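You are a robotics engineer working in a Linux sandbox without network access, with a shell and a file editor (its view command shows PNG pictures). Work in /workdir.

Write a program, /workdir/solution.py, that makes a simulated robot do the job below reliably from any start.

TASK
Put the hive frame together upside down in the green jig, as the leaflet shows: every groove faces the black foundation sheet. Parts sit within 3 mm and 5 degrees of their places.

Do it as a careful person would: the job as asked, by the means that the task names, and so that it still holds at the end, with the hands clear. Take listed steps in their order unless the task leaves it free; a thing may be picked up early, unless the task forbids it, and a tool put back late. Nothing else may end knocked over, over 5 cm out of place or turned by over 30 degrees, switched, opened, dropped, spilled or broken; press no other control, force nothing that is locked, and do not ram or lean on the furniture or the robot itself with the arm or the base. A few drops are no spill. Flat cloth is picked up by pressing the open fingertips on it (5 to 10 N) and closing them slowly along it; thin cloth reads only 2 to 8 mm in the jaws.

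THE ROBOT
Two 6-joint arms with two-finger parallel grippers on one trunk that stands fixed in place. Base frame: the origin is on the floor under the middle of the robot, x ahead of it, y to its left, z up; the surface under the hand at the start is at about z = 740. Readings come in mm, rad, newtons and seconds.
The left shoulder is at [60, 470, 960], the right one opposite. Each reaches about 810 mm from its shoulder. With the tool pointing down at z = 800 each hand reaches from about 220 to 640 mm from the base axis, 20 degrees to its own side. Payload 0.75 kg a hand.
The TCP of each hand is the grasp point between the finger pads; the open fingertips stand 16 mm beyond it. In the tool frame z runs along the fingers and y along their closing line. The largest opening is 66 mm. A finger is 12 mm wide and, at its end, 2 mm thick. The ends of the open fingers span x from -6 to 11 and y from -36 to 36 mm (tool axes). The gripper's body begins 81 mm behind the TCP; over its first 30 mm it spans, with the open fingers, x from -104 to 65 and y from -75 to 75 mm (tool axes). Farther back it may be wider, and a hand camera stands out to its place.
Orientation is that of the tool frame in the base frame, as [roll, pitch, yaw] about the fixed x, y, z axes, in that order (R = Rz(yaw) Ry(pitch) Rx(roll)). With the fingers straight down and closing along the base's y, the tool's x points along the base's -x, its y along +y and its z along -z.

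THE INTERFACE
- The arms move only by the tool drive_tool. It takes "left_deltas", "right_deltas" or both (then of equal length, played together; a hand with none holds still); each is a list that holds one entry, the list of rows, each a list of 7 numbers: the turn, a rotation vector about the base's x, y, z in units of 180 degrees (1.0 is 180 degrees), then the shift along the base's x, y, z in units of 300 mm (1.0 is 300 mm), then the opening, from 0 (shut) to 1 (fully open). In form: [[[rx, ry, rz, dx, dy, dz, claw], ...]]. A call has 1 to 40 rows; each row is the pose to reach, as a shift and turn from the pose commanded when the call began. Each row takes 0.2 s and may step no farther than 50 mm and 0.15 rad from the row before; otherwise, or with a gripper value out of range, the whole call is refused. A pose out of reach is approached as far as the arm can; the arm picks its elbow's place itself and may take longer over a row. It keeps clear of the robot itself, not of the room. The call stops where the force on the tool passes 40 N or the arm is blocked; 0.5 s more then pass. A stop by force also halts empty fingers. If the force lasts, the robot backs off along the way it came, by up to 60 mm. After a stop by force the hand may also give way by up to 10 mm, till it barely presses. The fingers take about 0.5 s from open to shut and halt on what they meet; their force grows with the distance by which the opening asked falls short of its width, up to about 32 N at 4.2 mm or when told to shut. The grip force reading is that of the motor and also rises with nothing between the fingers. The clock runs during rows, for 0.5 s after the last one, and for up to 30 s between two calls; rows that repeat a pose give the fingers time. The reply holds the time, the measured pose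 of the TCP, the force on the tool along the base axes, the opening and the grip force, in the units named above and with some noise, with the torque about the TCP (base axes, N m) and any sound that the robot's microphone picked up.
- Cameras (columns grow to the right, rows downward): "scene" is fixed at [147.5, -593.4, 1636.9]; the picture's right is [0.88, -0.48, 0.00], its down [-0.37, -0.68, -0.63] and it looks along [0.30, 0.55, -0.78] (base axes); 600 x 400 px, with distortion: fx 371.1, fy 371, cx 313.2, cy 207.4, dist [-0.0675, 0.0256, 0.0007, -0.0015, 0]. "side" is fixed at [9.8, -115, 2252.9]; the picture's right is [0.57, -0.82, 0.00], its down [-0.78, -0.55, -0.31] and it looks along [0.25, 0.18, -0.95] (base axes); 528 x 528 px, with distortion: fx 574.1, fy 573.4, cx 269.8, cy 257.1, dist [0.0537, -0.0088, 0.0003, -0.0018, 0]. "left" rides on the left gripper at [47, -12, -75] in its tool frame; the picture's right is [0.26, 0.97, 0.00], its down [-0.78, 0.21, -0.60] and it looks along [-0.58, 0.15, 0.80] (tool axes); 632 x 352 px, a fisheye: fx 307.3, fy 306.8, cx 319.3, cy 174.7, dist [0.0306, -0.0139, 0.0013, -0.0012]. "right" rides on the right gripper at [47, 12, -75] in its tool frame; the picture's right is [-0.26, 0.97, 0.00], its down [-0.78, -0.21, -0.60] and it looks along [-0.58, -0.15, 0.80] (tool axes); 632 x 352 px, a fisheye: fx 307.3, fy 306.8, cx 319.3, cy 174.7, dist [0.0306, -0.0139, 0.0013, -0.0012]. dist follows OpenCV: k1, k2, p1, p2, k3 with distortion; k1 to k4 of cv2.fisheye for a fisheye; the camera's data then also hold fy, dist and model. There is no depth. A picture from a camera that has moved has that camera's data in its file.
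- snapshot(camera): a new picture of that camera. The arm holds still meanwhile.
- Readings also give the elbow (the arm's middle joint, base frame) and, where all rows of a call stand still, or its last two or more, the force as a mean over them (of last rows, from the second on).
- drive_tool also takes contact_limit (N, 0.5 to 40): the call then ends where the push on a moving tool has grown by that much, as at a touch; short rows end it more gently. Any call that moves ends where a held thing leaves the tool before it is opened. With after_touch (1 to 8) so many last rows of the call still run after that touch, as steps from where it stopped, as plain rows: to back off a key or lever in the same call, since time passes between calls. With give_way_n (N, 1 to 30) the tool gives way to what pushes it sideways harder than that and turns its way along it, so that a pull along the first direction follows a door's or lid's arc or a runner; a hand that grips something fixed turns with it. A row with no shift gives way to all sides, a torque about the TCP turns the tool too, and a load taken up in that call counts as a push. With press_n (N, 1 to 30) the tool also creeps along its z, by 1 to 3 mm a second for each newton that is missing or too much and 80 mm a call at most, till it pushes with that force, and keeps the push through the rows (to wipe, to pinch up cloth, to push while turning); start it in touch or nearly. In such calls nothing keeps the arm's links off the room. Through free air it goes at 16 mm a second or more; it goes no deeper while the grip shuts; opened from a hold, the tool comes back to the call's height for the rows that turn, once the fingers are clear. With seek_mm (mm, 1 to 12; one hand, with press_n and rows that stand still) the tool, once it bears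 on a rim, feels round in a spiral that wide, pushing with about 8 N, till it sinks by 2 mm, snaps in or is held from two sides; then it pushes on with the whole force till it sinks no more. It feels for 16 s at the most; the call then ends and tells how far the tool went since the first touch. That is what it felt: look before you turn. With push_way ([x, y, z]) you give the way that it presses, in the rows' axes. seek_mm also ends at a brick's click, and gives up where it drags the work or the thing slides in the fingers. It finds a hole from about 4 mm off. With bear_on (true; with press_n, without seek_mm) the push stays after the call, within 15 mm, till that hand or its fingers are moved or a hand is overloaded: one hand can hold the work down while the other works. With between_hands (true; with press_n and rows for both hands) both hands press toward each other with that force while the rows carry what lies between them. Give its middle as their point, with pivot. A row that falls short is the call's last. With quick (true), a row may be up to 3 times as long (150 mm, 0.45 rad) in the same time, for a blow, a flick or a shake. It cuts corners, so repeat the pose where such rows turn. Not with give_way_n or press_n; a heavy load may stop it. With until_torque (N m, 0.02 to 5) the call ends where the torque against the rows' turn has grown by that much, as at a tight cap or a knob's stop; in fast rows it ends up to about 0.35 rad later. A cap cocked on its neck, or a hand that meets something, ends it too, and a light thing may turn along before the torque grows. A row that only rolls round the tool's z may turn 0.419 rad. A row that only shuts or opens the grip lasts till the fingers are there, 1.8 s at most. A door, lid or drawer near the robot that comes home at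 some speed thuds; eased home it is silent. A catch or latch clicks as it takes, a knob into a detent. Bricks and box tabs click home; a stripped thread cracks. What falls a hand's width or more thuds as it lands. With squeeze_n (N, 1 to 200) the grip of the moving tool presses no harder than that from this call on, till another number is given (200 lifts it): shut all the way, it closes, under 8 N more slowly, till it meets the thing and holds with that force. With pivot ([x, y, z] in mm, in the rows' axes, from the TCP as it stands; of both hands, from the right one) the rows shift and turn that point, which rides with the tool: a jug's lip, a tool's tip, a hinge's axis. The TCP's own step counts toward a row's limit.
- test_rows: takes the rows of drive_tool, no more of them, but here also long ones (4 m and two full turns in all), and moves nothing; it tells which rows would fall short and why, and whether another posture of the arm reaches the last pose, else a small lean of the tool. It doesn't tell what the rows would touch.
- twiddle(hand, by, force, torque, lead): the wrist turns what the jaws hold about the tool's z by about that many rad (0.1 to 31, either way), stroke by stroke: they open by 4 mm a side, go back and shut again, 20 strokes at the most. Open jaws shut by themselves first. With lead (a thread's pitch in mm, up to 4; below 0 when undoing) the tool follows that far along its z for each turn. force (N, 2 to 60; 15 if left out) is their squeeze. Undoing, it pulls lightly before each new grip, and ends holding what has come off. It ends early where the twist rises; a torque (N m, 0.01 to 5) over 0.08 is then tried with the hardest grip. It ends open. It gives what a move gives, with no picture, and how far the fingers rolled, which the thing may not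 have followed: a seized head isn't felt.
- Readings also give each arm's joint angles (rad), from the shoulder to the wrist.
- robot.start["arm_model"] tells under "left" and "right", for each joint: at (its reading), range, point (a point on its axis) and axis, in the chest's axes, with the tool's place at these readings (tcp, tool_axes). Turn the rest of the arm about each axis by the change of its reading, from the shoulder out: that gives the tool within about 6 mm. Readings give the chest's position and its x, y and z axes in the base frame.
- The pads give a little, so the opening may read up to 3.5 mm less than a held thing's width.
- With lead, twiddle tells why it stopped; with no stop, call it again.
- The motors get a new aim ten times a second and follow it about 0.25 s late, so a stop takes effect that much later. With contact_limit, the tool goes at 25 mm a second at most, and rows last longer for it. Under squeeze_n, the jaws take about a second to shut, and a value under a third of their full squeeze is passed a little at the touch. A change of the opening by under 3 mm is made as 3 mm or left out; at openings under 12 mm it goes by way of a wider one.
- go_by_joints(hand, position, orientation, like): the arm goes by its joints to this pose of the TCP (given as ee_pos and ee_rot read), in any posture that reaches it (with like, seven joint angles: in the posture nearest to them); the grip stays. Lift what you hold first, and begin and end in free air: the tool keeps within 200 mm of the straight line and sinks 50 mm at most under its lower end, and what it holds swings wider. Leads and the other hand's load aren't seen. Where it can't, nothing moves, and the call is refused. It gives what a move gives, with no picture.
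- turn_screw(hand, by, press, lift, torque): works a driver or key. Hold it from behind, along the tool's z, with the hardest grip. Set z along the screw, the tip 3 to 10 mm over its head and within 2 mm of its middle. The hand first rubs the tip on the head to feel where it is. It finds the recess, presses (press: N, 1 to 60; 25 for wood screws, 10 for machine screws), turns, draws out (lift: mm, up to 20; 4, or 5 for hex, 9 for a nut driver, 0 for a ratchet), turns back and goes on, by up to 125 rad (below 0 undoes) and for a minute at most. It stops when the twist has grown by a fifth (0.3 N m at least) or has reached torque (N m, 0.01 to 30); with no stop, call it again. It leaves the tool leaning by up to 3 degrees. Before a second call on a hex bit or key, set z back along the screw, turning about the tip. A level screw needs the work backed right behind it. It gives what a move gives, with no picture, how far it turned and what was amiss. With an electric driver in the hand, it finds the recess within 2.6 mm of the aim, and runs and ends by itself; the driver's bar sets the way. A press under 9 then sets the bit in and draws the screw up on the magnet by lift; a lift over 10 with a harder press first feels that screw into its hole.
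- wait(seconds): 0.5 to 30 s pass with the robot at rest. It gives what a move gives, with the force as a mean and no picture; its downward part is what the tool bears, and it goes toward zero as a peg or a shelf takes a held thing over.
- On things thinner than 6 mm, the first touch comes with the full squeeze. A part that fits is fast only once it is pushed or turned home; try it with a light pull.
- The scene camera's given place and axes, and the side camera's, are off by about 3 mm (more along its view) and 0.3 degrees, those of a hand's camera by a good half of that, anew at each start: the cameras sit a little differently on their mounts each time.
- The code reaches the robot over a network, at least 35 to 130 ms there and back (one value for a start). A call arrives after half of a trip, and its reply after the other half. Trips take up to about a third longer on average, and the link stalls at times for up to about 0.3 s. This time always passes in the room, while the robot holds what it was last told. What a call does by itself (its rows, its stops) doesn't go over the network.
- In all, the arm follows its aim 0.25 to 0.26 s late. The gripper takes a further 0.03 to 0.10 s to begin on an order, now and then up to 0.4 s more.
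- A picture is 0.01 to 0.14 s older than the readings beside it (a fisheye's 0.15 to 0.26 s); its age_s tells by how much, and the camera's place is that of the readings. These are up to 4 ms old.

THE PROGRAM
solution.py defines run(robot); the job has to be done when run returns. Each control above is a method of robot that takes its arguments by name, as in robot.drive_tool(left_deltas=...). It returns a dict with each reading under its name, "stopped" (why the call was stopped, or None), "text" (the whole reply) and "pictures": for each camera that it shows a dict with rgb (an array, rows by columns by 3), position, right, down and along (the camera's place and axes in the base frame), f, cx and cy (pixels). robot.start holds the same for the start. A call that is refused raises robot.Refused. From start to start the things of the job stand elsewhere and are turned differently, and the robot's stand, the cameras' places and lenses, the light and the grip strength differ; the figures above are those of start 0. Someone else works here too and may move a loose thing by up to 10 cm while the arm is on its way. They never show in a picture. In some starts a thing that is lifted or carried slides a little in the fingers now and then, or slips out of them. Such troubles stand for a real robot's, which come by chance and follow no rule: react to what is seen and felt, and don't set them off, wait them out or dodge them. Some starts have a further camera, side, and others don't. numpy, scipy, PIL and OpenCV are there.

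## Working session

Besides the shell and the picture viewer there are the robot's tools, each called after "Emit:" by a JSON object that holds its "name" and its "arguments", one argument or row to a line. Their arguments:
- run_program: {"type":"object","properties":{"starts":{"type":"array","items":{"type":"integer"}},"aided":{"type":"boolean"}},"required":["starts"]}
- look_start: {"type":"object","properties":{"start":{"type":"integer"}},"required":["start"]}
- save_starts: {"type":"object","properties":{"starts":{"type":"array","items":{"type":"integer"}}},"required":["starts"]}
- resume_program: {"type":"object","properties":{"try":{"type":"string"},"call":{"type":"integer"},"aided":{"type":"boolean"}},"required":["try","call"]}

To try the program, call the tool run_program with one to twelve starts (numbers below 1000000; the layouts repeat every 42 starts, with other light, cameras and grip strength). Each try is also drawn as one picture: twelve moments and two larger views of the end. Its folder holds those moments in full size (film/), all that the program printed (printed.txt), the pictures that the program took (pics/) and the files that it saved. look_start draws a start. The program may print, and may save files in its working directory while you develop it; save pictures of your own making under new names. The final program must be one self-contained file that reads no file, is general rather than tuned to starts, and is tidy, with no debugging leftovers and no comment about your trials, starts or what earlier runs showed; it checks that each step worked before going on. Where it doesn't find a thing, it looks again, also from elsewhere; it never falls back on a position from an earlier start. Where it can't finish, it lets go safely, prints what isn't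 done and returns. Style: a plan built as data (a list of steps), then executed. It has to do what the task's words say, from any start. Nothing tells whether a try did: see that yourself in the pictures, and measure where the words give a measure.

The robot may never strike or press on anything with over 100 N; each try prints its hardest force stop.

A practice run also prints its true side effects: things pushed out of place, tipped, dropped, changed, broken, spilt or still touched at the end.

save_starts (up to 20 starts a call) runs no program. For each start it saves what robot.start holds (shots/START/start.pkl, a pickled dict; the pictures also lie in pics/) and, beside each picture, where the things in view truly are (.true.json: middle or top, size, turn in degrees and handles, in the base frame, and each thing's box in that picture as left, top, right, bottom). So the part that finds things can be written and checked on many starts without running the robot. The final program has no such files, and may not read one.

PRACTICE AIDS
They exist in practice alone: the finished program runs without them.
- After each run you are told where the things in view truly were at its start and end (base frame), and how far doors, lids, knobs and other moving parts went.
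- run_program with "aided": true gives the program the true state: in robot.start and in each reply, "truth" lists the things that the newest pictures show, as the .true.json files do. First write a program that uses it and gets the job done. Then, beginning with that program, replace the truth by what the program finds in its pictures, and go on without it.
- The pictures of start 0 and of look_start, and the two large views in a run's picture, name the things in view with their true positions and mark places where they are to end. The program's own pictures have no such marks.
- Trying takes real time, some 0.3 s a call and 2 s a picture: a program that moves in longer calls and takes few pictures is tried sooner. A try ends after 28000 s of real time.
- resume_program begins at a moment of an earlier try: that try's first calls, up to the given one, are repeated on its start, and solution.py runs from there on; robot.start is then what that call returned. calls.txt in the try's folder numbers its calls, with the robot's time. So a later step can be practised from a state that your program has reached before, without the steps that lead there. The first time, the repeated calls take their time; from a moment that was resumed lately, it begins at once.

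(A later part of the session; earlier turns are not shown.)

```bash
cd /workdir; grep -n "" runs/036_start371/trace.txt | awk -F'c' '{print}' | sed -n '/c262\] lift_clear/,/c301\] */p' | cut -c1-200 | head -120
```

```text
287:[ 616.4 c262] lift_clear left sheet
288:[ 616.4 c262]   inspect right sheet
289:[ 618.2 c263]     inspect -> False (0.1s cpu)
290:[ 618.2 c263]   back_off left
291:[ 622.1 c264] choose_hand_over left sheet 4.6
292:[ 622.1 c264]   choose_hand_over -> None (0.4s cpu)
293:[ 622.1 c264] put left sheet Way(c=4.61 s=3 roll=0.00 drop=90)
294:[ 627.0 c266]   watch right sheet 0.5 4
295:[ 632.5 c268]       #69 right jig: True n26 m0.89 f0.93 s0 moved [-0.3  0.5 -0.2] g1.0
296:[ 632.5 c268]       #69 right end bar A: None n36 m0.00 f0.33 s0 | n36 m0.17 f0.59 s8 moved [0. 0. 0.] g10.0
297:[ 632.5 c268]       #69 right end bar B: True n43 m0.77 f0.97 s0 moved [-0.1 -0.3  0.1] g12.0
298:[ 632.5 c268]       #69 right sheet: True n187 m0.04 f0.68 s0 | n181 m0.03 f0.69 s0 | n162 m0.92 f0.80 s27 moved [-49.3 -36.2  59.6] g1.0
299:[ 636.3 c270]       #70 right jig: True n287 m0.81 f0.92 s1 moved [ 0.3 -0.1  0.1] g1.0
300:[ 636.3 c270]       #70 right top bar: True n119 m1.00 f1.00 s0 moved [-0.  0. -0.] g15.0
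301:[ 636.3 c270]       #70 right end bar A: None n55 m0.17 f0.80 s0 | n69 m0.35 f0.81 s6 moved [0. 0. 0.] g10.0
302:[ 636.3 c270]       #70 right end bar B: True n37 m0.84 f1.00 s0 moved [ 0.1 -0.1  0. ] g12.0
303:[ 636.3 c270]       #70 right sheet: True n149 m0.52 f0.94 s2 | n159 m0.94 f0.98 s15 moved [ 1.7 12.2 -0.5] g1.0
304:[ 639.8 c272]       #71 right jig: True n427 m0.67 f0.89 s8 moved [-2.   1.1  0. ] g1.0
305:[ 639.8 c272]       #71 right top bar: True n83 m0.96 f1.00 s3 moved [-0.6  0.2 -0. ] g15.0
306:[ 639.8 c272]       #71 right end bar A: None n57 m0.23 f0.73 s0 | n87 m0.24 f0.76 s2 moved [0. 0. 0.] g10.0
307:[ 639.8 c272]       #71 right end bar B: True n95 m0.71 f0.92 s1 | n91 m0.82 f0.96 s2 moved [-1.1  1.2 -0.8] g12.0
308:[ 639.8 c272]       #71 right sheet: True n100 m0.68 f0.84 s0 | n98 m0.86 f0.97 s0 moved [-0.1 -0.2  2.2] g1.0
309:[ 652.5 c275]       #72 right jig: True n250 m0.84 f0.93 s0 moved [ 0.1 -0.   0. ] g1.0
310:[ 652.5 c275]       #72 right top bar: True n122 m1.00 f1.00 s0 moved [-0. -0.  0.] g15.0
311:[ 652.5 c275]       #72 right end bar A: True n71 m0.17 f0.75 s0 | n77 m0.58 f0.86 s9 moved [-5.2 -0.8 -0.5] g10.0
312:[ 652.5 c275]       #72 right end bar B: True n51 m0.90 f1.00 s3 moved [-0.7 -0.3  1.5] g12.0
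313:[ 652.5 c275]       #72 right sheet: True n161 m0.96 f0.99 s3 moved [ 1.3 -0.5 -1.3] g1.0
314:[ 652.5 c275]     watch -> True (4.9s cpu)
315:Trying to slide in the sheet: the sheet has slid too far in the left hand.
316:[ 652.5 c275] lift_clear left sheet
317:[ 652.5 c275]   inspect right sheet
318:[ 655.8 c277]       #73 right jig: True n356 m0.85 f0.94 s1 moved [-0.1 -0.3  0.1] g1.0
319:[ 655.8 c277]       #73 right top bar: True n126 m0.90 f1.00 s1 moved [-0.1 -0.1  0. ] g15.0
320:[ 655.8 c277]       #73 right end bar B: True n65 m0.65 f1.00 s1 moved [-0.1 -0.1  0. ] g12.0
321:[ 655.8 c277]       #73 right sheet: True n179 m0.95 f0.97 s1 moved [-0.1 -0.4  0.2] g1.0
322:[ 655.8 c277]     inspect -> True (0.5s cpu)
323:[ 658.4 c278] choose_hand_over left sheet inf
324:[ 658.4 c278]   choose_hand_over -> (G(p=[ -1.  -0. 130.] z=[ 0.3  0.  -0.9] x=[-0.9  0.  -0.3] w=3.0 c=0.45), T[290.4   2.8 939.5]) (1.6s cpu)
325:[ 658.4 c278] hand_over left sheet G(p=[ -1.  -0. 130.] z=[ 0.3  0.  -0.9] x=[-0.9  0.  -0.3] w=3.0 c=0.45) T[290.4   2.8 939.5]
326:[ 658.4 c278]   park right
327:[ 671.7 c280]   inspect right sheet
328:[ 679.3 c282]       #74 right jig: True n149 m0.74 f0.86 s0 moved [ 0.2 -0.1 -0.2] g1.0
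329:[ 679.3 c282]       #74 right top bar: True n17 m0.88 f1.00 s0 moved [-0.  0.  0.] g15.0
330:[ 679.3 c282]       #74 right end bar B: True n32 m0.73 f1.00 s0 moved [ 0.1  0.1 -0. ] g12.0
331:[ 679.3 c282]       #74 right sheet: None n259 m0.46 f0.82 s5 | n254 m0.47 f0.82 s3 | n246 m0.21 f0.82 s0 | n223 m0.05 f0.81 s1 moved [0. 0. 0.] g1.0
332:[ 682.1 c284]       #75 right jig: True n33 m0.81 f0.87 s0 moved [-0.1 -0.2 -0.2] g1.0
333:[ 682.1 c284]       #75 right sheet: False n219 m0.28 f0.83 s0 | n215 m0.30 f0.84 s0 | n215 m0.31 f0.84 s0 | n199 m0.09 f0.83 s2 moved [0. 0. 0.] g1.0
334:[ 682.1 c284]     inspect -> False (1.8s cpu)
335:Trying to slide in the sheet: the sheet was not seen in the left hand.
336:[ 682.1 c284] lift_clear left sheet
337:[ 682.1 c284]   inspect right sheet
338:[ 682.1 c285]       #76 right jig: True n33 m0.80 f0.86 s0 moved [-0.  -0.1 -0.1] g1.0
339:[ 682.1 c285]       #76 right sheet: False n219 m0.28 f0.84 s0 | n220 m0.29 f0.84 s0 | n215 m0.19 f0.84 s0 | n192 m0.04 f0.80 s3 moved [0. 0. 0.] g1.0
340:[ 682.1 c285]     inspect -> False (1.0s cpu)
341:[ 682.1 c285]   back_off left
342:[ 686.7 c286] choose_hand_over left sheet inf
343:[ 686.7 c286]   choose_hand_over -> (G(p=[ -1.  -0. 130.] z=[ 0.6  0.  -0.8] x=[0.8 0.  0.6] w=3.0 c=0.39), T[283.   37.9 949. ]) (1.5s cpu)
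344:[ 686.7 c286] hand_over left sheet G(p=[ -1.  -0. 130.] z=[ 0.6  0.  -0.8] x=[0.8 0.  0.6] w=3.0 c=0.39) T[283.   37.9 949. ]
345:[ 690.3 c287]   inspect right sheet
346:[ 692.9 c289]       #77 right sheet: False n146 m0.10 f0.84 s1 | n146 m0.09 f0.83 s1 | n146 m0.11 f0.84 s0 | n67 m0.03 f0.75 s5 moved [0. 0. 0.] g1.0
347:[ 692.9 c289]     inspect -> False (0.8s cpu)
348:Trying to slide in the sheet: the sheet was not seen in the left hand.
349:[ 692.9 c289] lift_clear left sheet
350:[ 692.9 c289]   inspect right sheet
351:[ 692.9 c290]       #78 right sheet: False n146 m0.11 f0.85 s0 | n146 m0.11 f0.85 s0 | n146 m0.35 f0.85 s1 | n72 m0.04 f0.81 s11 moved [0. 0. 0.] g1.0
352:[ 692.9 c290]     inspect -> False (0.8s cpu)
353:[ 692.9 c290]   back_off left
354:[ 696.5 c291] choose_hand_over left sheet inf
355:[ 696.5 c291]   choose_hand_over -> (G(p=[-1. -0. 11.] z=[0.6 0.  0.8] x=[ 0.8  0.  -0.6] w=3.0 c=0.41), T[ 395.3  -30.3 1009.6]) (1.5s cpu)
356:[ 696.5 c291] hand_over left sheet G(p=[-1. -0. 11.] z=[0.6 0.  0.8] x=[ 0.8  0.  -0.6] w=3.0 c=0.41) T[ 395.3  -30.3 1009.6]
357:[ 702.8 c292]   inspect right sheet
358:[ 713.8 c295]       #79 right sheet: False n207 m0.31 f0.80 s1 | n202 m0.33 f0.80 s1 | n204 m0.32 f0.80 s0 | n248 m0.33 f0.80 s0 moved [0. 0. 0.] g1.0
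359:[ 713.8 c295]     inspect -> False (0.9s cpu)
360:Trying to slide in the sheet: the sheet was not seen in the left hand.
361:[ 713.8 c295] lift_clear left sheet
362:[ 713.8 c295]   inspect right sheet
363:[ 713.8 c296]       #80 right sheet: False n207 m0.32 f0.81 s1 | n205 m0.33 f0.81 s1 | n206 m0.33 f0.80 s0 | n201 m0.33 f0.80 s0 moved [0. 0. 0.] g1.0
364:[ 713.8 c296]     inspect -> False (0.8s cpu)
365:[ 713.8 c296]   back_off left
366:[ 718.3 c297] choose_hand_over left sheet inf
367:[ 718.3 c297]   choose_hand_over -> (G(p=[-22.  -0. 130.] z=[ 0.  0. -1.] x=[1. 0. 0.] w=3.0 c=0.46), T[348.4 117.8 964. ]) (1.5s cpu)
368:[ 718.3 c297] hand_over left sheet G(p=[-22.  -0. 130.] z=[ 0.  0. -1.] x=[1. 0. 0.] w=3.0 c=0.46) T[348.4 117.8 964. ]
369:[ 722.7 c298]   inspect right sheet
370:[ 733.6 c301]       #81 right jig: True n60 m0.91 f0.98 s0 moved [0.1 0.1 0. ] g1.0
```

```bash
cd /workdir; python3 dev/ov.py 36_371 a.png 1 3 74 75 77 79 81 82; cat src/c_vision.py
```

```text
# ---------------------------------------------------------------------------------------------------------------------
# Pictures

CLIPPED = 236


def sigmoid(x):
    return 1 / (1 + np.exp(-np.clip(x, -30, 30)))


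def sample(image, uv):
    """The image's values at the pixel positions uv."""
    flat = uv.reshape(len(uv), -1, 2).astype(np.float32)
    values = cv2.remap(image, flat[..., 0], flat[..., 1], cv2.INTER_LINEAR, borderMode=cv2.BORDER_REPLICATE)
    return values.reshape(uv.shape[:-1] + image.shape[2:])


class Lens:
    def __init__(self, data):
        self.size = np.array(data["rgb"].shape[1::-1])
        self.focal, self.centre = np.array([data["f"], data["fy"]]), np.array([data["cx"], data["cy"]])
        self.k, self.fisheye = np.array(data["dist"], float), data["model"] == "fisheye"

    def project(self, points):
        k = self.k
        if self.fisheye:
            r = norm(points[..., :2]) + 1e-9
            angle = np.minimum(np.arctan2(r, points[..., Z]), 1.5)
            flat = points[..., :2] * (angle * np.polyval(np.r_[k[3::-1], 1], angle ** 2) / r)[..., None]
        else:
            x, y = (np.clip(points[..., i] / np.maximum(points[..., Z], 1e-3), -1.5, 1.5) for i in (X, Y))
            r2 = x * x + y * y
            gain = 1 + r2 * (k[0] + r2 * (k[1] + r2 * k[4]))
            flat = np.stack([x * gain + 2 * k[2] * x * y + k[3] * (r2 + 2 * x * x),
                             y * gain + k[2] * (r2 + 2 * y * y) + 2 * k[3] * x * y], -1)
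        return flat * self.focal + self.centre

    def rays(self, uv):
        flat = (uv - self.centre) / self.focal
        if self.fisheye:
            angle = r = norm(flat) + 1e-9
            for _ in range(5):
                angle = r / np.polyval(np.r_[self.k[3::-1], 1], angle ** 2)
            return np.concatenate([flat * (np.sin(angle) / r)[..., None], np.cos(angle)[..., None]], -1)
        rays = np.concatenate([flat, np.ones(flat.shape[:-1] + (1,))], -1)
        for _ in range(8):
            rays[..., :2] += (uv - self.project(rays)) / self.focal
        return unit(rays)

    def shows(self, uv, border=4):
        return ((uv > border) & (uv < self.size - 1 - border)).all(-1)

    def pixels(self, step):
        return np.stack(np.meshgrid(*(np.arange(step // 2, n, step) for n in self.size)), -1)


def camera_pose(data):
    U, _, V = np.linalg.svd(np.array([data["right"], data["down"], data["along"]]).T)
    return pose(data["position"], U @ V)


class View:
    """A lens and the balls, in the camera's frame, that stand in its way."""

    def __init__(self, lens, balls):
        self.lens, self.balls = lens, balls

    def sees(self, points, scene=()):
        """Which points, given in the camera's frame, are in plain view."""
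        seen = self.lens.shows(self.lens.project(points)) & (points[:, Z] > 5)
        seen[seen] = ~behind_balls(points[seen], self.balls)
        seen[seen] = cast(scene, unit(points[seen]))[0] > norm(points[seen]) - 0.4
        return seen


class Picture(View):
    """An image with a map for each colour, judged against the grey of the table."""

    # In the shade, pale wood may look brown and brown wood dark; the dark sheet may shine brownish or plain grey.
    # In full light pale wood looks white, which is of no help in front of the leaflet.
    LOOKS_LIKE = np.float32([[1, 0, 0, 0, 0, 0], [0, 1, 0.45, 0.25, 0, 0.45], [0, 0, 1, 0, 0, 1], [0, 0.3, 0, 1, 0, 0],
                             [0, 0, 0, 0, 1, -0.42]])

    def __init__(self, data, camera, balls, grey=None):
        super().__init__(Lens(data), balls)
        self.smooth = cv2.GaussianBlur(data["rgb"].astype(np.float32), (0, 0), 0.65)
        red, green, blue = np.moveaxis(np.log(self.smooth + 6), -1, 0)
        tones = np.stack([red - green, green - blue, green], -1)
        self.grey = self._table_grey(tones, camera, grey)
        redder, yellower, lighter = np.moveaxis(tones - self.grey, -1, 0)
        clipped = sigmoid((self.smooth[..., 0] - CLIPPED) / 4)
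        green = sigmoid((-redder - 0.17) / 0.04) * sigmoid((yellower - 0.1) / 0.05) * (1 - clipped)
        brown = (np.maximum(sigmoid((redder - 0.4 * yellower - 0.075) / 0.02), clipped)
                 * sigmoid((yellower - 0.285) / 0.025) * sigmoid((lighter + 1.5) / 0.15))
        rest = (1 - green) * (1 - brown)
        pale = rest * np.maximum(sigmoid((yellower - 0.13) / 0.03) * sigmoid((lighter + 0.9 * yellower + 0.4) / 0.08),
                                 np.maximum(sigmoid((lighter - 0.42) / 0.05), clipped))
        dark = (rest - pale) * sigmoid((-lighter - 0.62) / 0.1)
        white = rest * np.maximum(sigmoid((lighter - 0.3) / 0.06), clipped) * sigmoid((0.22 - yellower) / 0.04)
        self.colours = np.stack([green, brown, pale, dark, white], -1).astype(np.float32)
        self.maps = np.maximum(self.colours @ self.LOOKS_LIKE, 0)
        self.maps[..., DARK] += 0.32 * (rest - pale - dark)

    def _table_grey(self, tones, camera, before):
        """The commonest dull tone among the pixels that look at the table."""
        uv = self.lens.pixels(5).reshape(-1, 2)
        rays = self.lens.rays(uv)
        down = rays @ camera[:3, :3].T
        depth = (TABLE_Z - camera[Z, 3]) / np.minimum(down[:, Z], -1e-3)
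        x, y, _ = (camera[:3, 3] + down * depth[:, None]).T
        uv = uv[(x > 220) & (x < 700) & (np.abs(y) < 520) & ~behind_balls(rays * depth[:, None], self.balls, 6)]
        colours = self.smooth[uv[:, 1], uv[:, 0]]
        tones = tones[uv[:, 1], uv[:, 0]][(colours.min(1) > 45) & (colours.max(1) < 235)]
        grey = np.array([0.04, 0.04, 4.8]) if before is None else before
        for radius in (0.2, 0.15, 0.1, 0.08, 0.06) if before is None else (0.06, 0.05):
            like = (norm(tones[:, :2] - grey[:2]) < radius) & ((before is None) | (np.abs(tones[:, 2] - grey[2]) < 0.4))
            if like.sum() > 150:
                grey = np.median(tones[like], 0)
        return grey


# ---------------------------------------------------------------------------------------------------------------------
# Fitting a shape to a picture. Poses are those of the thing in the camera's frame.

Outline = namedtuple("Outline", "points outward colour crease narrow length")
Fit = namedtuple("Fit", "pose information pull noise seen matched filled")
PALE_BLOOM = 0.3


def outline(view, shape, T, others):
    """The shape's edges in view, with their outward directions in the picture and the colours on either side."""
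    lens, scene = view.lens, [(shape, T)] + others
    seen = view.sees(apply(T, shape.points), scene)
    points = shape.points[seen]
    uv = lens.project(apply(T, points))
    along = lens.project(apply(T, points + shape.tangents[seen])) - uv
    outward = unit(along)[:, ::-1] * [1, -1]
    (_, colour_a, normal_a, thing_a), (_, colour_b, normal_b, thing_b) = (
        cast(scene, lens.rays(uv + side * outward)) for side in (-0.9, 0.9))
    swapped = thing_a != 0
    outward[swapped] *= -1
    deeper = cast(scene[:1], lens.rays(uv - 3.2 * outward))[2]
    narrow = (deeper * np.where(swapped[:, None], normal_b, normal_a)).sum(1) < 0.9
    crease = colour_a == colour_b
    keep = ((thing_a == 0) | (thing_b == 0)) & (norm(along) > 0.15) & ~(crease & ((normal_a * normal_b).sum(1) > 0.9))
    colour, against = np.where(swapped, [colour_b, colour_a], [colour_a, colour_b])
    colour[(colour == PALE) & (against == WHITE)] = PALE_ON_WHITE
    return pick_out(Outline(points, outward, colour, crease, narrow, np.minimum(norm(along), 1)), keep)


def too_few(edges):
    return edges.length[~edges.crease].sum() < 12


def edge_jacobian(lens, T, edges):
    """How far the edges move outward in the picture with the thing's twist."""
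    seen = apply(T, edges.points)
    by_point = np.stack([lens.project(seen + 0.01 * axis) - lens.project(seen) for axis in T[:3, :3].T], -1) * 100
    return np.einsum("ni,nij->nj", edges.outward, by_point @ point_jacobian(edges.points))


def edge_profiles(picture, edges, T, reach):
    """Across each edge point: offsets, how much each looks like that edge, and whether its colour lies inside."""
    steps = np.arange(-reach - 3, reach + 3.01, 0.5)
    line = picture.lens.project(apply(T, edges.points))[:, None] + steps[:, None] * edges.outward[:, None]
    beside = edges.outward[:, None, ::-1] * [1, -1]
    strips = [sample(picture.smooth, line + k * beside) for k in (-1, 0, 1)]
    profile = sum(strips) / 3
    slope = np.pad(norm(profile[:, 2:] - profile[:, :-2]), ((0, 0), (1, 1)))
    own = sample(picture.maps, line)[np.arange(len(line)), :, edges.colour]
    inner, outer = (own[:, :-12] + own[:, 2:-10]) / 2, (own[:, 10:-2] + own[:, 12:]) / 2
    possible = np.minimum(inner / 0.4, 1)
    likely = np.maximum(~edges.crease[:, None] * (inner - outer), 0.5 * possible)
    before, here, after = slope[:, 4:-8], slope[:, 6:-6], slope[:, 8:-4]
    peak = (here >= slope[:, 5:-7]) & (here > slope[:, 7:-5]) & (here > 4)
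    parallel = here ** 2 / (here ** 2 + norm(strips[2] - strips[0])[:, 6:-6] ** 2 + 1e-6)
    offsets = steps[6:-6] + np.clip(0.5 * (before - after) / np.minimum(before - 2 * here + after, -1e-3), -0.5, 0.5)
    offsets -= PALE_BLOOM * (~edges.crease & (edges.colour == PALE))[:, None]
    return offsets, peak * likely * parallel * here / (here + 10), possible[:, 2 * reach]


def find_edges(picture, edges, T, reach):
    """For each edge point: the offset to the picture's edge, the trust in it, and whether its colour lies inside."""
    offsets, scores, inside = edge_profiles(picture, edges, T, reach)
    scores = scores * np.exp(-0.5 * (offsets / reach) ** 2)
    best = np.arange(len(scores)), scores.argmax(1)
    return offsets[best], np.where(scores[best] > 0.13, scores[best], 0), inside


def climb(score, mean, scatter, to_pixels, finest, rng):
    """The point, in standard deviations, that best weighs a score against its own size, by ever narrower sampling."""
    for _ in range(7):
        width = np.sqrt(((to_pixels @ scatter) ** 2).sum(1).mean())
        if width < finest:
            break
        tries = mean + np.vstack([np.zeros(6), rng.normal(size=(500, 6)) @ scatter.T])
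        best = tries[np.argsort((tries ** 2).sum(1) / 2 - score(tries, width))[:24]]
        mean = best[:8].mean(0)
        scatter = np.linalg.cholesky(1.3 * np.cov(best.T) + 0.04 * scatter @ scatter.T)
    return mean


def fit_by_colour(picture, edges, guess, root, rng):
    """Where the outline best has the thing's colour inside and not outside."""
    rim = pick_out(edges, rng.permutation(np.flatnonzero(~edges.crease))[:160])

    def score(tries, width):
        blur = float(np.clip(0.35 * width, 1, 8))
        maps = cv2.GaussianBlur(picture.maps, (0, 0), blur)
        uv = picture.lens.project(apply(guess @ twist(tries @ root.T), rim.points))
        contrast = sample(maps, uv - (1.5 + blur) * rim.outward) - sample(maps, uv + (1.5 + blur) * rim.outward)
        return 60 * (contrast[:, np.arange(len(rim.colour)), rim.colour] * picture.lens.shows(uv)).mean(1)

    return climb(score, np.zeros(6), 1.4 * np.eye(6), edge_jacobian(picture.lens, guess, rim) @ root, 2.0, rng)


def fit_by_edges(picture, edges, guess, root, start, rng):
    """Where, within a few pixels of the start, most of the thing's edges lie on edges of the picture."""
    edges = pick_out(edges, rng.permutation(len(edges.points))[:320])
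    T = guess @ twist(root @ start)
    offsets, scores, _ = edge_profiles(picture, edges, T, 8)
    scores *= (edges.length * np.where(edges.narrow & ~edges.crease, 0.5, 1))[:, None]
    to_pixels = edge_jacobian(picture.lens, T, edges) @ root
    shifts = np.arange(-10, 10.01, 0.5)

    def score(tries, width):
        table = (scores[..., None] * np.exp(-0.5 * ((offsets[..., None] - shifts) / max(0.6, 0.4 * width)) ** 2)).max(1)
        index = np.clip(np.round(2 * (tries - start) @ to_pixels.T + 20), 0, 40).astype(int)
        return 100 * table[np.arange(len(table)), index].sum(1) / edges.length.sum()

    scatter = np.linalg.inv(np.eye(6) / 1.5 ** 2 + to_pixels.T @ to_pixels / len(to_pixels) / 1.6 ** 2)
    return climb(score, start, np.linalg.cholesky(scatter), to_pixels, 0.45, rng)


def edge_information(lens, T, edges, weight, offset):
    """What offsets of the edges tell about the twist, given that the whole outline may look a bit wide or narrow."""
    J = np.column_stack([edge_jacobian(lens, T, edges), ~edges.crease, offset])
    sums = J.T @ (J * (weight * edges.length * np.where(edges.narrow, 0.4, 1))[:, None])
    sums -= np.outer(sums[6], sums[6]) / (sums[6, 6] + 1 / 0.3 ** 2)
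    return sums[:6, :6], sums[:6, 7]


def fit_noise(T, edges):
    """The part of a fit's error that more edge points don't average out."""
    centre = edges.points.mean(0)
    sight = centre - inv(T)[:3, 3]
    return spread(0.003, 0.1 + norm(sight) * np.array([0.0006, 0.0006, 0.004]),
                  pose(centre, frame_along(sight, [0.31, 0.57, 0.76])))


def fit_shape(picture, shape, guess, covariance, others, rng):
    """Fit the shape near the guessed pose. None if too little of it is in view."""
    covariance = covariance + spread(1e-4, 0.02)
    root, prior = np.linalg.cholesky(covariance), np.linalg.inv(covariance)
    edges = outline(picture, shape, guess, others)
    if too_few(edges):
        return None
    start = fit_by_colour(picture, edges, guess, root, rng)
    if start.any():
        edges = outline(picture, shape, guess @ twist(root @ start), others)
        if too_few(edges):
            return None
    T = guess @ twist(root @ fit_by_edges(picture, edges, guess, root, start, rng))
    for reach in (3, 3, 2, 2, 2):
        offset, trust, inside = find_edges(picture, edges, T, reach)
        weight = trust / (1 + (4 * offset / reach) ** 2) ** 2 * (2 / reach) ** 2
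        information, pull = edge_information(picture.lens, T, edges, weight, offset)
        step = np.linalg.solve(information + prior, pull - prior @ untwist(inv(guess) @ T))
        T, pull = T @ twist(step), pull - information @ step
    offset, trust, inside = find_edges(picture, edges, T, 3)
    matched = (trust > 0) & (offset < 1.2) & (offset > np.where(edges.narrow, -3.5, -1.2))
    beside = picture.lens.project(apply(T, edges.points))[:, None] + edges.outward[:, None] * [[-2], [2]]
    rim = edges.length * ~edges.crease * (sample(picture.smooth, beside).min((1, 2)) < CLIPPED)
    if rim.sum() < 10:
        return None
    seen = rim.sum()
    return Fit(T, information, pull, fit_noise(T, edges), seen, matched @ rim / seen, inside @ rim / seen)


def surprise(fit, guess, covariance):
    """The squared distance, in standard deviations, between a fit and the guess."""
    H = fit.information
    pull = fit.pull - H @ untwist(inv(fit.pose) @ guess)
    return pull @ np.linalg.pinv(H + H @ (covariance + fit.noise) @ H, 1e-12, hermitian=True) @ pull


def groove_evidence(picture, shape, groove, T, others):
    """Above zero if the picture shows the groove on the face where the pose T has it, below if on the other."""
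    along = np.eye(3)[shape.long_axis]
    across = np.cross(along, groove.facing)
    for side in (1, -1):
        face = side * groove.facing
        line = shape.middle + face * (shape.size / 2 + 0.1) + np.outer(
            np.linspace(-groove.half_length, groove.half_length, 30), along)
        line, normal, sideways = apply(T, line), T[:3, :3] @ face, T[:3, :3] @ across
        strips = line[:, None] + np.outer([-7, -1.5, 0, 1.5, 7], sideways)
        uv = picture.lens.project(strips)
        seen = picture.sees(strips.reshape(-1, 3), others).reshape(-1, 5).all(1)
        seen &= (unit(line) @ normal < -0.3) & (norm(uv[:, 0] - uv[:, 4]) > 10)
        if seen.sum() >= 6:
            blue = sample(picture.smooth, uv[seen])[..., 2]
            contrast = np.median(np.log((blue[:, [0, 4]].min(1) + 6) / (blue[:, 1:4].min(1) + 6)))
            plain = -0.4 if np.median(blue) > CLIPPED else -0.8
            return side * np.interp(contrast, (-0.15, -0.08, 0.04, 0.1, 0.2), (0, plain, plain, 0, 1))
    return 0.0


def colour_marks(members):
    """Sets of (points, colour, weight) where a group of (shape, pose) shows a colour or, weighted below 0, doesn't."""
    marks, flat = [], []
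    for shape, T in members:
        grid, size = shape.grid(12) - shape.middle, shape.size
        if np.ptp(apply(T, grid)[:, Z]) < 100:
            flat.append((shape, T))
            continue
        rim = grid[(np.abs(grid) > size / 2 - 1)[:, size > 20].any(1)]
        marks += [(apply(T, rim * (1 + side * (size > 20) / size) + shape.middle), shape.colours[0], weight)
                  for side, weight in ((-20, 0.6), (28, -0.5))]
    if flat:
        corners = np.vstack([apply(T, shape.grid(1e3)) for shape, T in flat])
        low, high = corners.min(0) - 15, corners.max(0) + 15
        step = max(5.0, np.sqrt((high - low)[:2].prod() / 900))
        above = box(np.arange(low[X], high[X], step), np.arange(low[Y], high[Y], step), (500,))
        depth, colour, _, _ = cast(flat, np.tile(-UP, (len(above), 1)), above)
        level = min(20.0, corners[:, Z].max()) * 0.7
        for c in set(colour) - {-1}:
            marks += [(above[colour == c] - np.outer(depth[colour == c], UP), c, 1.0),
                      (above[colour != c] * [1, 1, 0] + level * UP, c, -1.0)]
    return marks


class Evidence:
    """The colours that (picture, camera) views show at points over the table, but for what the known things explain."""

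    CELL = 5.0

    def __init__(self, views, known, centre=(575, 0), reach=(375, 640)):
        self.xs, self.ys = (np.arange(c - r, c + r, self.CELL) for c, r in zip(centre, reach))
        self.layers, self.views = {}, []
        for picture, camera in views:
            uv = picture.lens.pixels(4)
            rays = picture.lens.rays(uv.reshape(-1, 2))
            explained = cast([(shape, inv(camera) @ T) for shape, T in known], rays)[1]
            masks = [~behind_balls(rays * 2000, picture.balls)] + [~np.isin(explained, (c, WHITE)) for c in range(5)]
            masks = np.column_stack(masks).reshape(*uv.shape[:2], 6).astype(np.float32)
            masks = cv2.resize(cv2.erode(masks, np.ones((2, 2))), tuple(picture.lens.size))
            self.views.append((picture.lens, inv(camera), masks[..., 0].copy(), picture.colours * masks[..., 1:]))

    def layer(self, z):
        if z not in self.layers:
            points, total, seen_by = box(self.xs, self.ys, (TABLE_Z + z,)), 0, 0.3
            for lens, to_camera, free, maps in self.views:
                local = apply(to_camera, points).reshape(len(self.xs), len(self.ys), 3)
                uv = lens.project(local)
                seen = (lens.shows(uv) * (local[..., Z] > 5) * sample(free, uv))[..., None]
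                total, seen_by = total + seen * sample(maps, uv), seen_by + seen
            self.layers[z] = (total / seen_by).astype(np.float32)
        return self.layers[z]

    def find_standing(self, members, yaws):
        """The place on the table that best fits a group of (shape, pose), after its score of up to 1."""
        marks, rows, columns = colour_marks(members), len(self.xs), len(self.ys)
        size = int(max(norm(points[:, :2]).max() for points, _, _ in marks) / self.CELL) + 2
        scores = np.zeros((len(yaws), rows, columns), np.float32)
        for points, c, weight in marks:
            points = points[np.linspace(0, len(points) - 1, min(len(points), 110)).astype(int)]
            heights = np.where(points[:, Z] < 30, np.round(points[:, Z] / 10) * 10, np.round(points[:, Z] / 20) * 20)
            padded = {z: np.pad(self.layer(z)[..., c], size) * np.float32(weight / len(points)) for z in set(heights)}
            for score, yaw in zip(scores, yaws):
                cells = np.round((points @ about(Z, yaw).T)[:, :2] / self.CELL).astype(int) + size
                for (i, j), z in zip(cells, heights):
                    score += padded[z][i:i + rows, j:j + columns]
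        k, i, j = np.unravel_index(scores.argmax(), scores.shape)
        return (scores.max() / sum(max(weight, 0) for _, _, weight in marks),
                pose((self.xs[i], self.ys[j], TABLE_Z), about(Z, yaws[k])))

    def find_fallen(self, shape, rng):
        """Poses of any kind that fit a part by its colour, the best first. Low ones near the middle are preferred."""
        heights, corner = np.arange(0, 220, self.CELL), np.array([self.xs[0], self.ys[0], TABLE_Z])
        volume = np.stack([self.layer(z)[..., shape.colours[0]] for z in heights], -1)
        centre = np.array([self.xs.mean(), self.ys.mean()])
        size, grid = shape.size, shape.grid(14) - shape.middle
        inner = np.unique(grid * (size > size.min()), axis=0) * (1 - 10 / size)
        sides = size < size.max() if np.median(size) < 100 else size > size.min()
        outer = np.vstack([(inner + np.eye(3)[axis] * (side * (size[axis] / 2 + 9) - inner))[::len(inner) // 12]
                           for axis in np.flatnonzero(sides) for side in (1, -1)])

        def score(T):
            inside, outside = (map_coordinates(volume, (apply(T, points) - corner).T / self.CELL, order=1).mean(0)
                               for points in (inner, outer))
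            aloft = apply(T, shape.grid(1e3) - shape.middle)[..., Z].min(1) - TABLE_Z
            unlikely = np.maximum(0.003 * aloft, -0.02 * aloft) + 0.0004 * norm(T[:, :2, 3] - centre)
            return inside - 0.8 * outside - unlikely

        for _ in range(4):
            chances = volume.ravel().astype(float) ** 4 + 1e-12
            seeds = np.unravel_index(rng.choice(volume.size, 30000, p=chances / chances.sum()), volume.shape)
            T = pose(corner + self.CELL * np.column_stack(seeds), Rotation.random(30000, random_state=rng).as_matrix())
            for keep, shift in zip((300, 150, 60, 40, 20, 10, 5, 5), (20, 16, 12, 8, 6, 4, 2, 1)):
                best = T[np.argsort(-score(T))[:keep]]
                steps = rng.normal(size=(4000, 6)) * shift * np.repeat([0.012, 1], 3) * (rng.random((4000, 6)) < 0.5)
                T = np.vstack([best, best[rng.integers(keep, size=4000)] @ twist(steps)])
            T = T[score(T).argmax()]
            yield T @ pose(-shape.middle)
            for i, j, _ in np.round((apply(T, inner) - corner) / self.CELL).astype(int):
                volume[max(i - 3, 0):i + 4, max(j - 3, 0):j + 4] = 0


def ways_round(shape, T):
    """The poses that a search by colour can't tell from T, each with the covariance of a fit near it."""
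    if shape.size[shape.wide_axis] > 100:
        return [(T, spread(0.06, 5, pose(shape.middle)))]
    covariance = spread(np.where(np.arange(3) == shape.long_axis, 0.22, 0.04), 5, pose(shape.middle))
    return [(T @ rolled(shape, roll) @ turned(shape, shape.thin_axis, end_over_end), covariance)
            for roll in np.arange(8) * np.pi / 4 for end_over_end in (0, np.pi)]


def merit(views, shape, guess, covariance, known, rng):
    """How well, up to 1, a shape near the guessed pose fits the edges in the views; and its pose in the best view."""
    fits = [(camera, fit_shape(picture, shape, inv(camera) @ guess, covariance,
                               [(other, inv(camera) @ T) for other, T in known], rng)) for picture, camera in views]
    fits = [(fit.seen * fit.matched * fit.filled, fit.seen, camera @ fit.pose) for camera, fit in fits if fit]
    fitting, seen, poses = zip((0, 30, guess), *fits)
    return sum(fitting) / sum(seen), poses[np.argmax(fitting)]


def best_way_round(views, shape, T, known, rng):
    """The merit and the pose of the way round, near T, in which a part best fits the views."""
    return max((merit(views, shape, *way, known, rng) for way in ways_round(shape, T)), key=first)
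```

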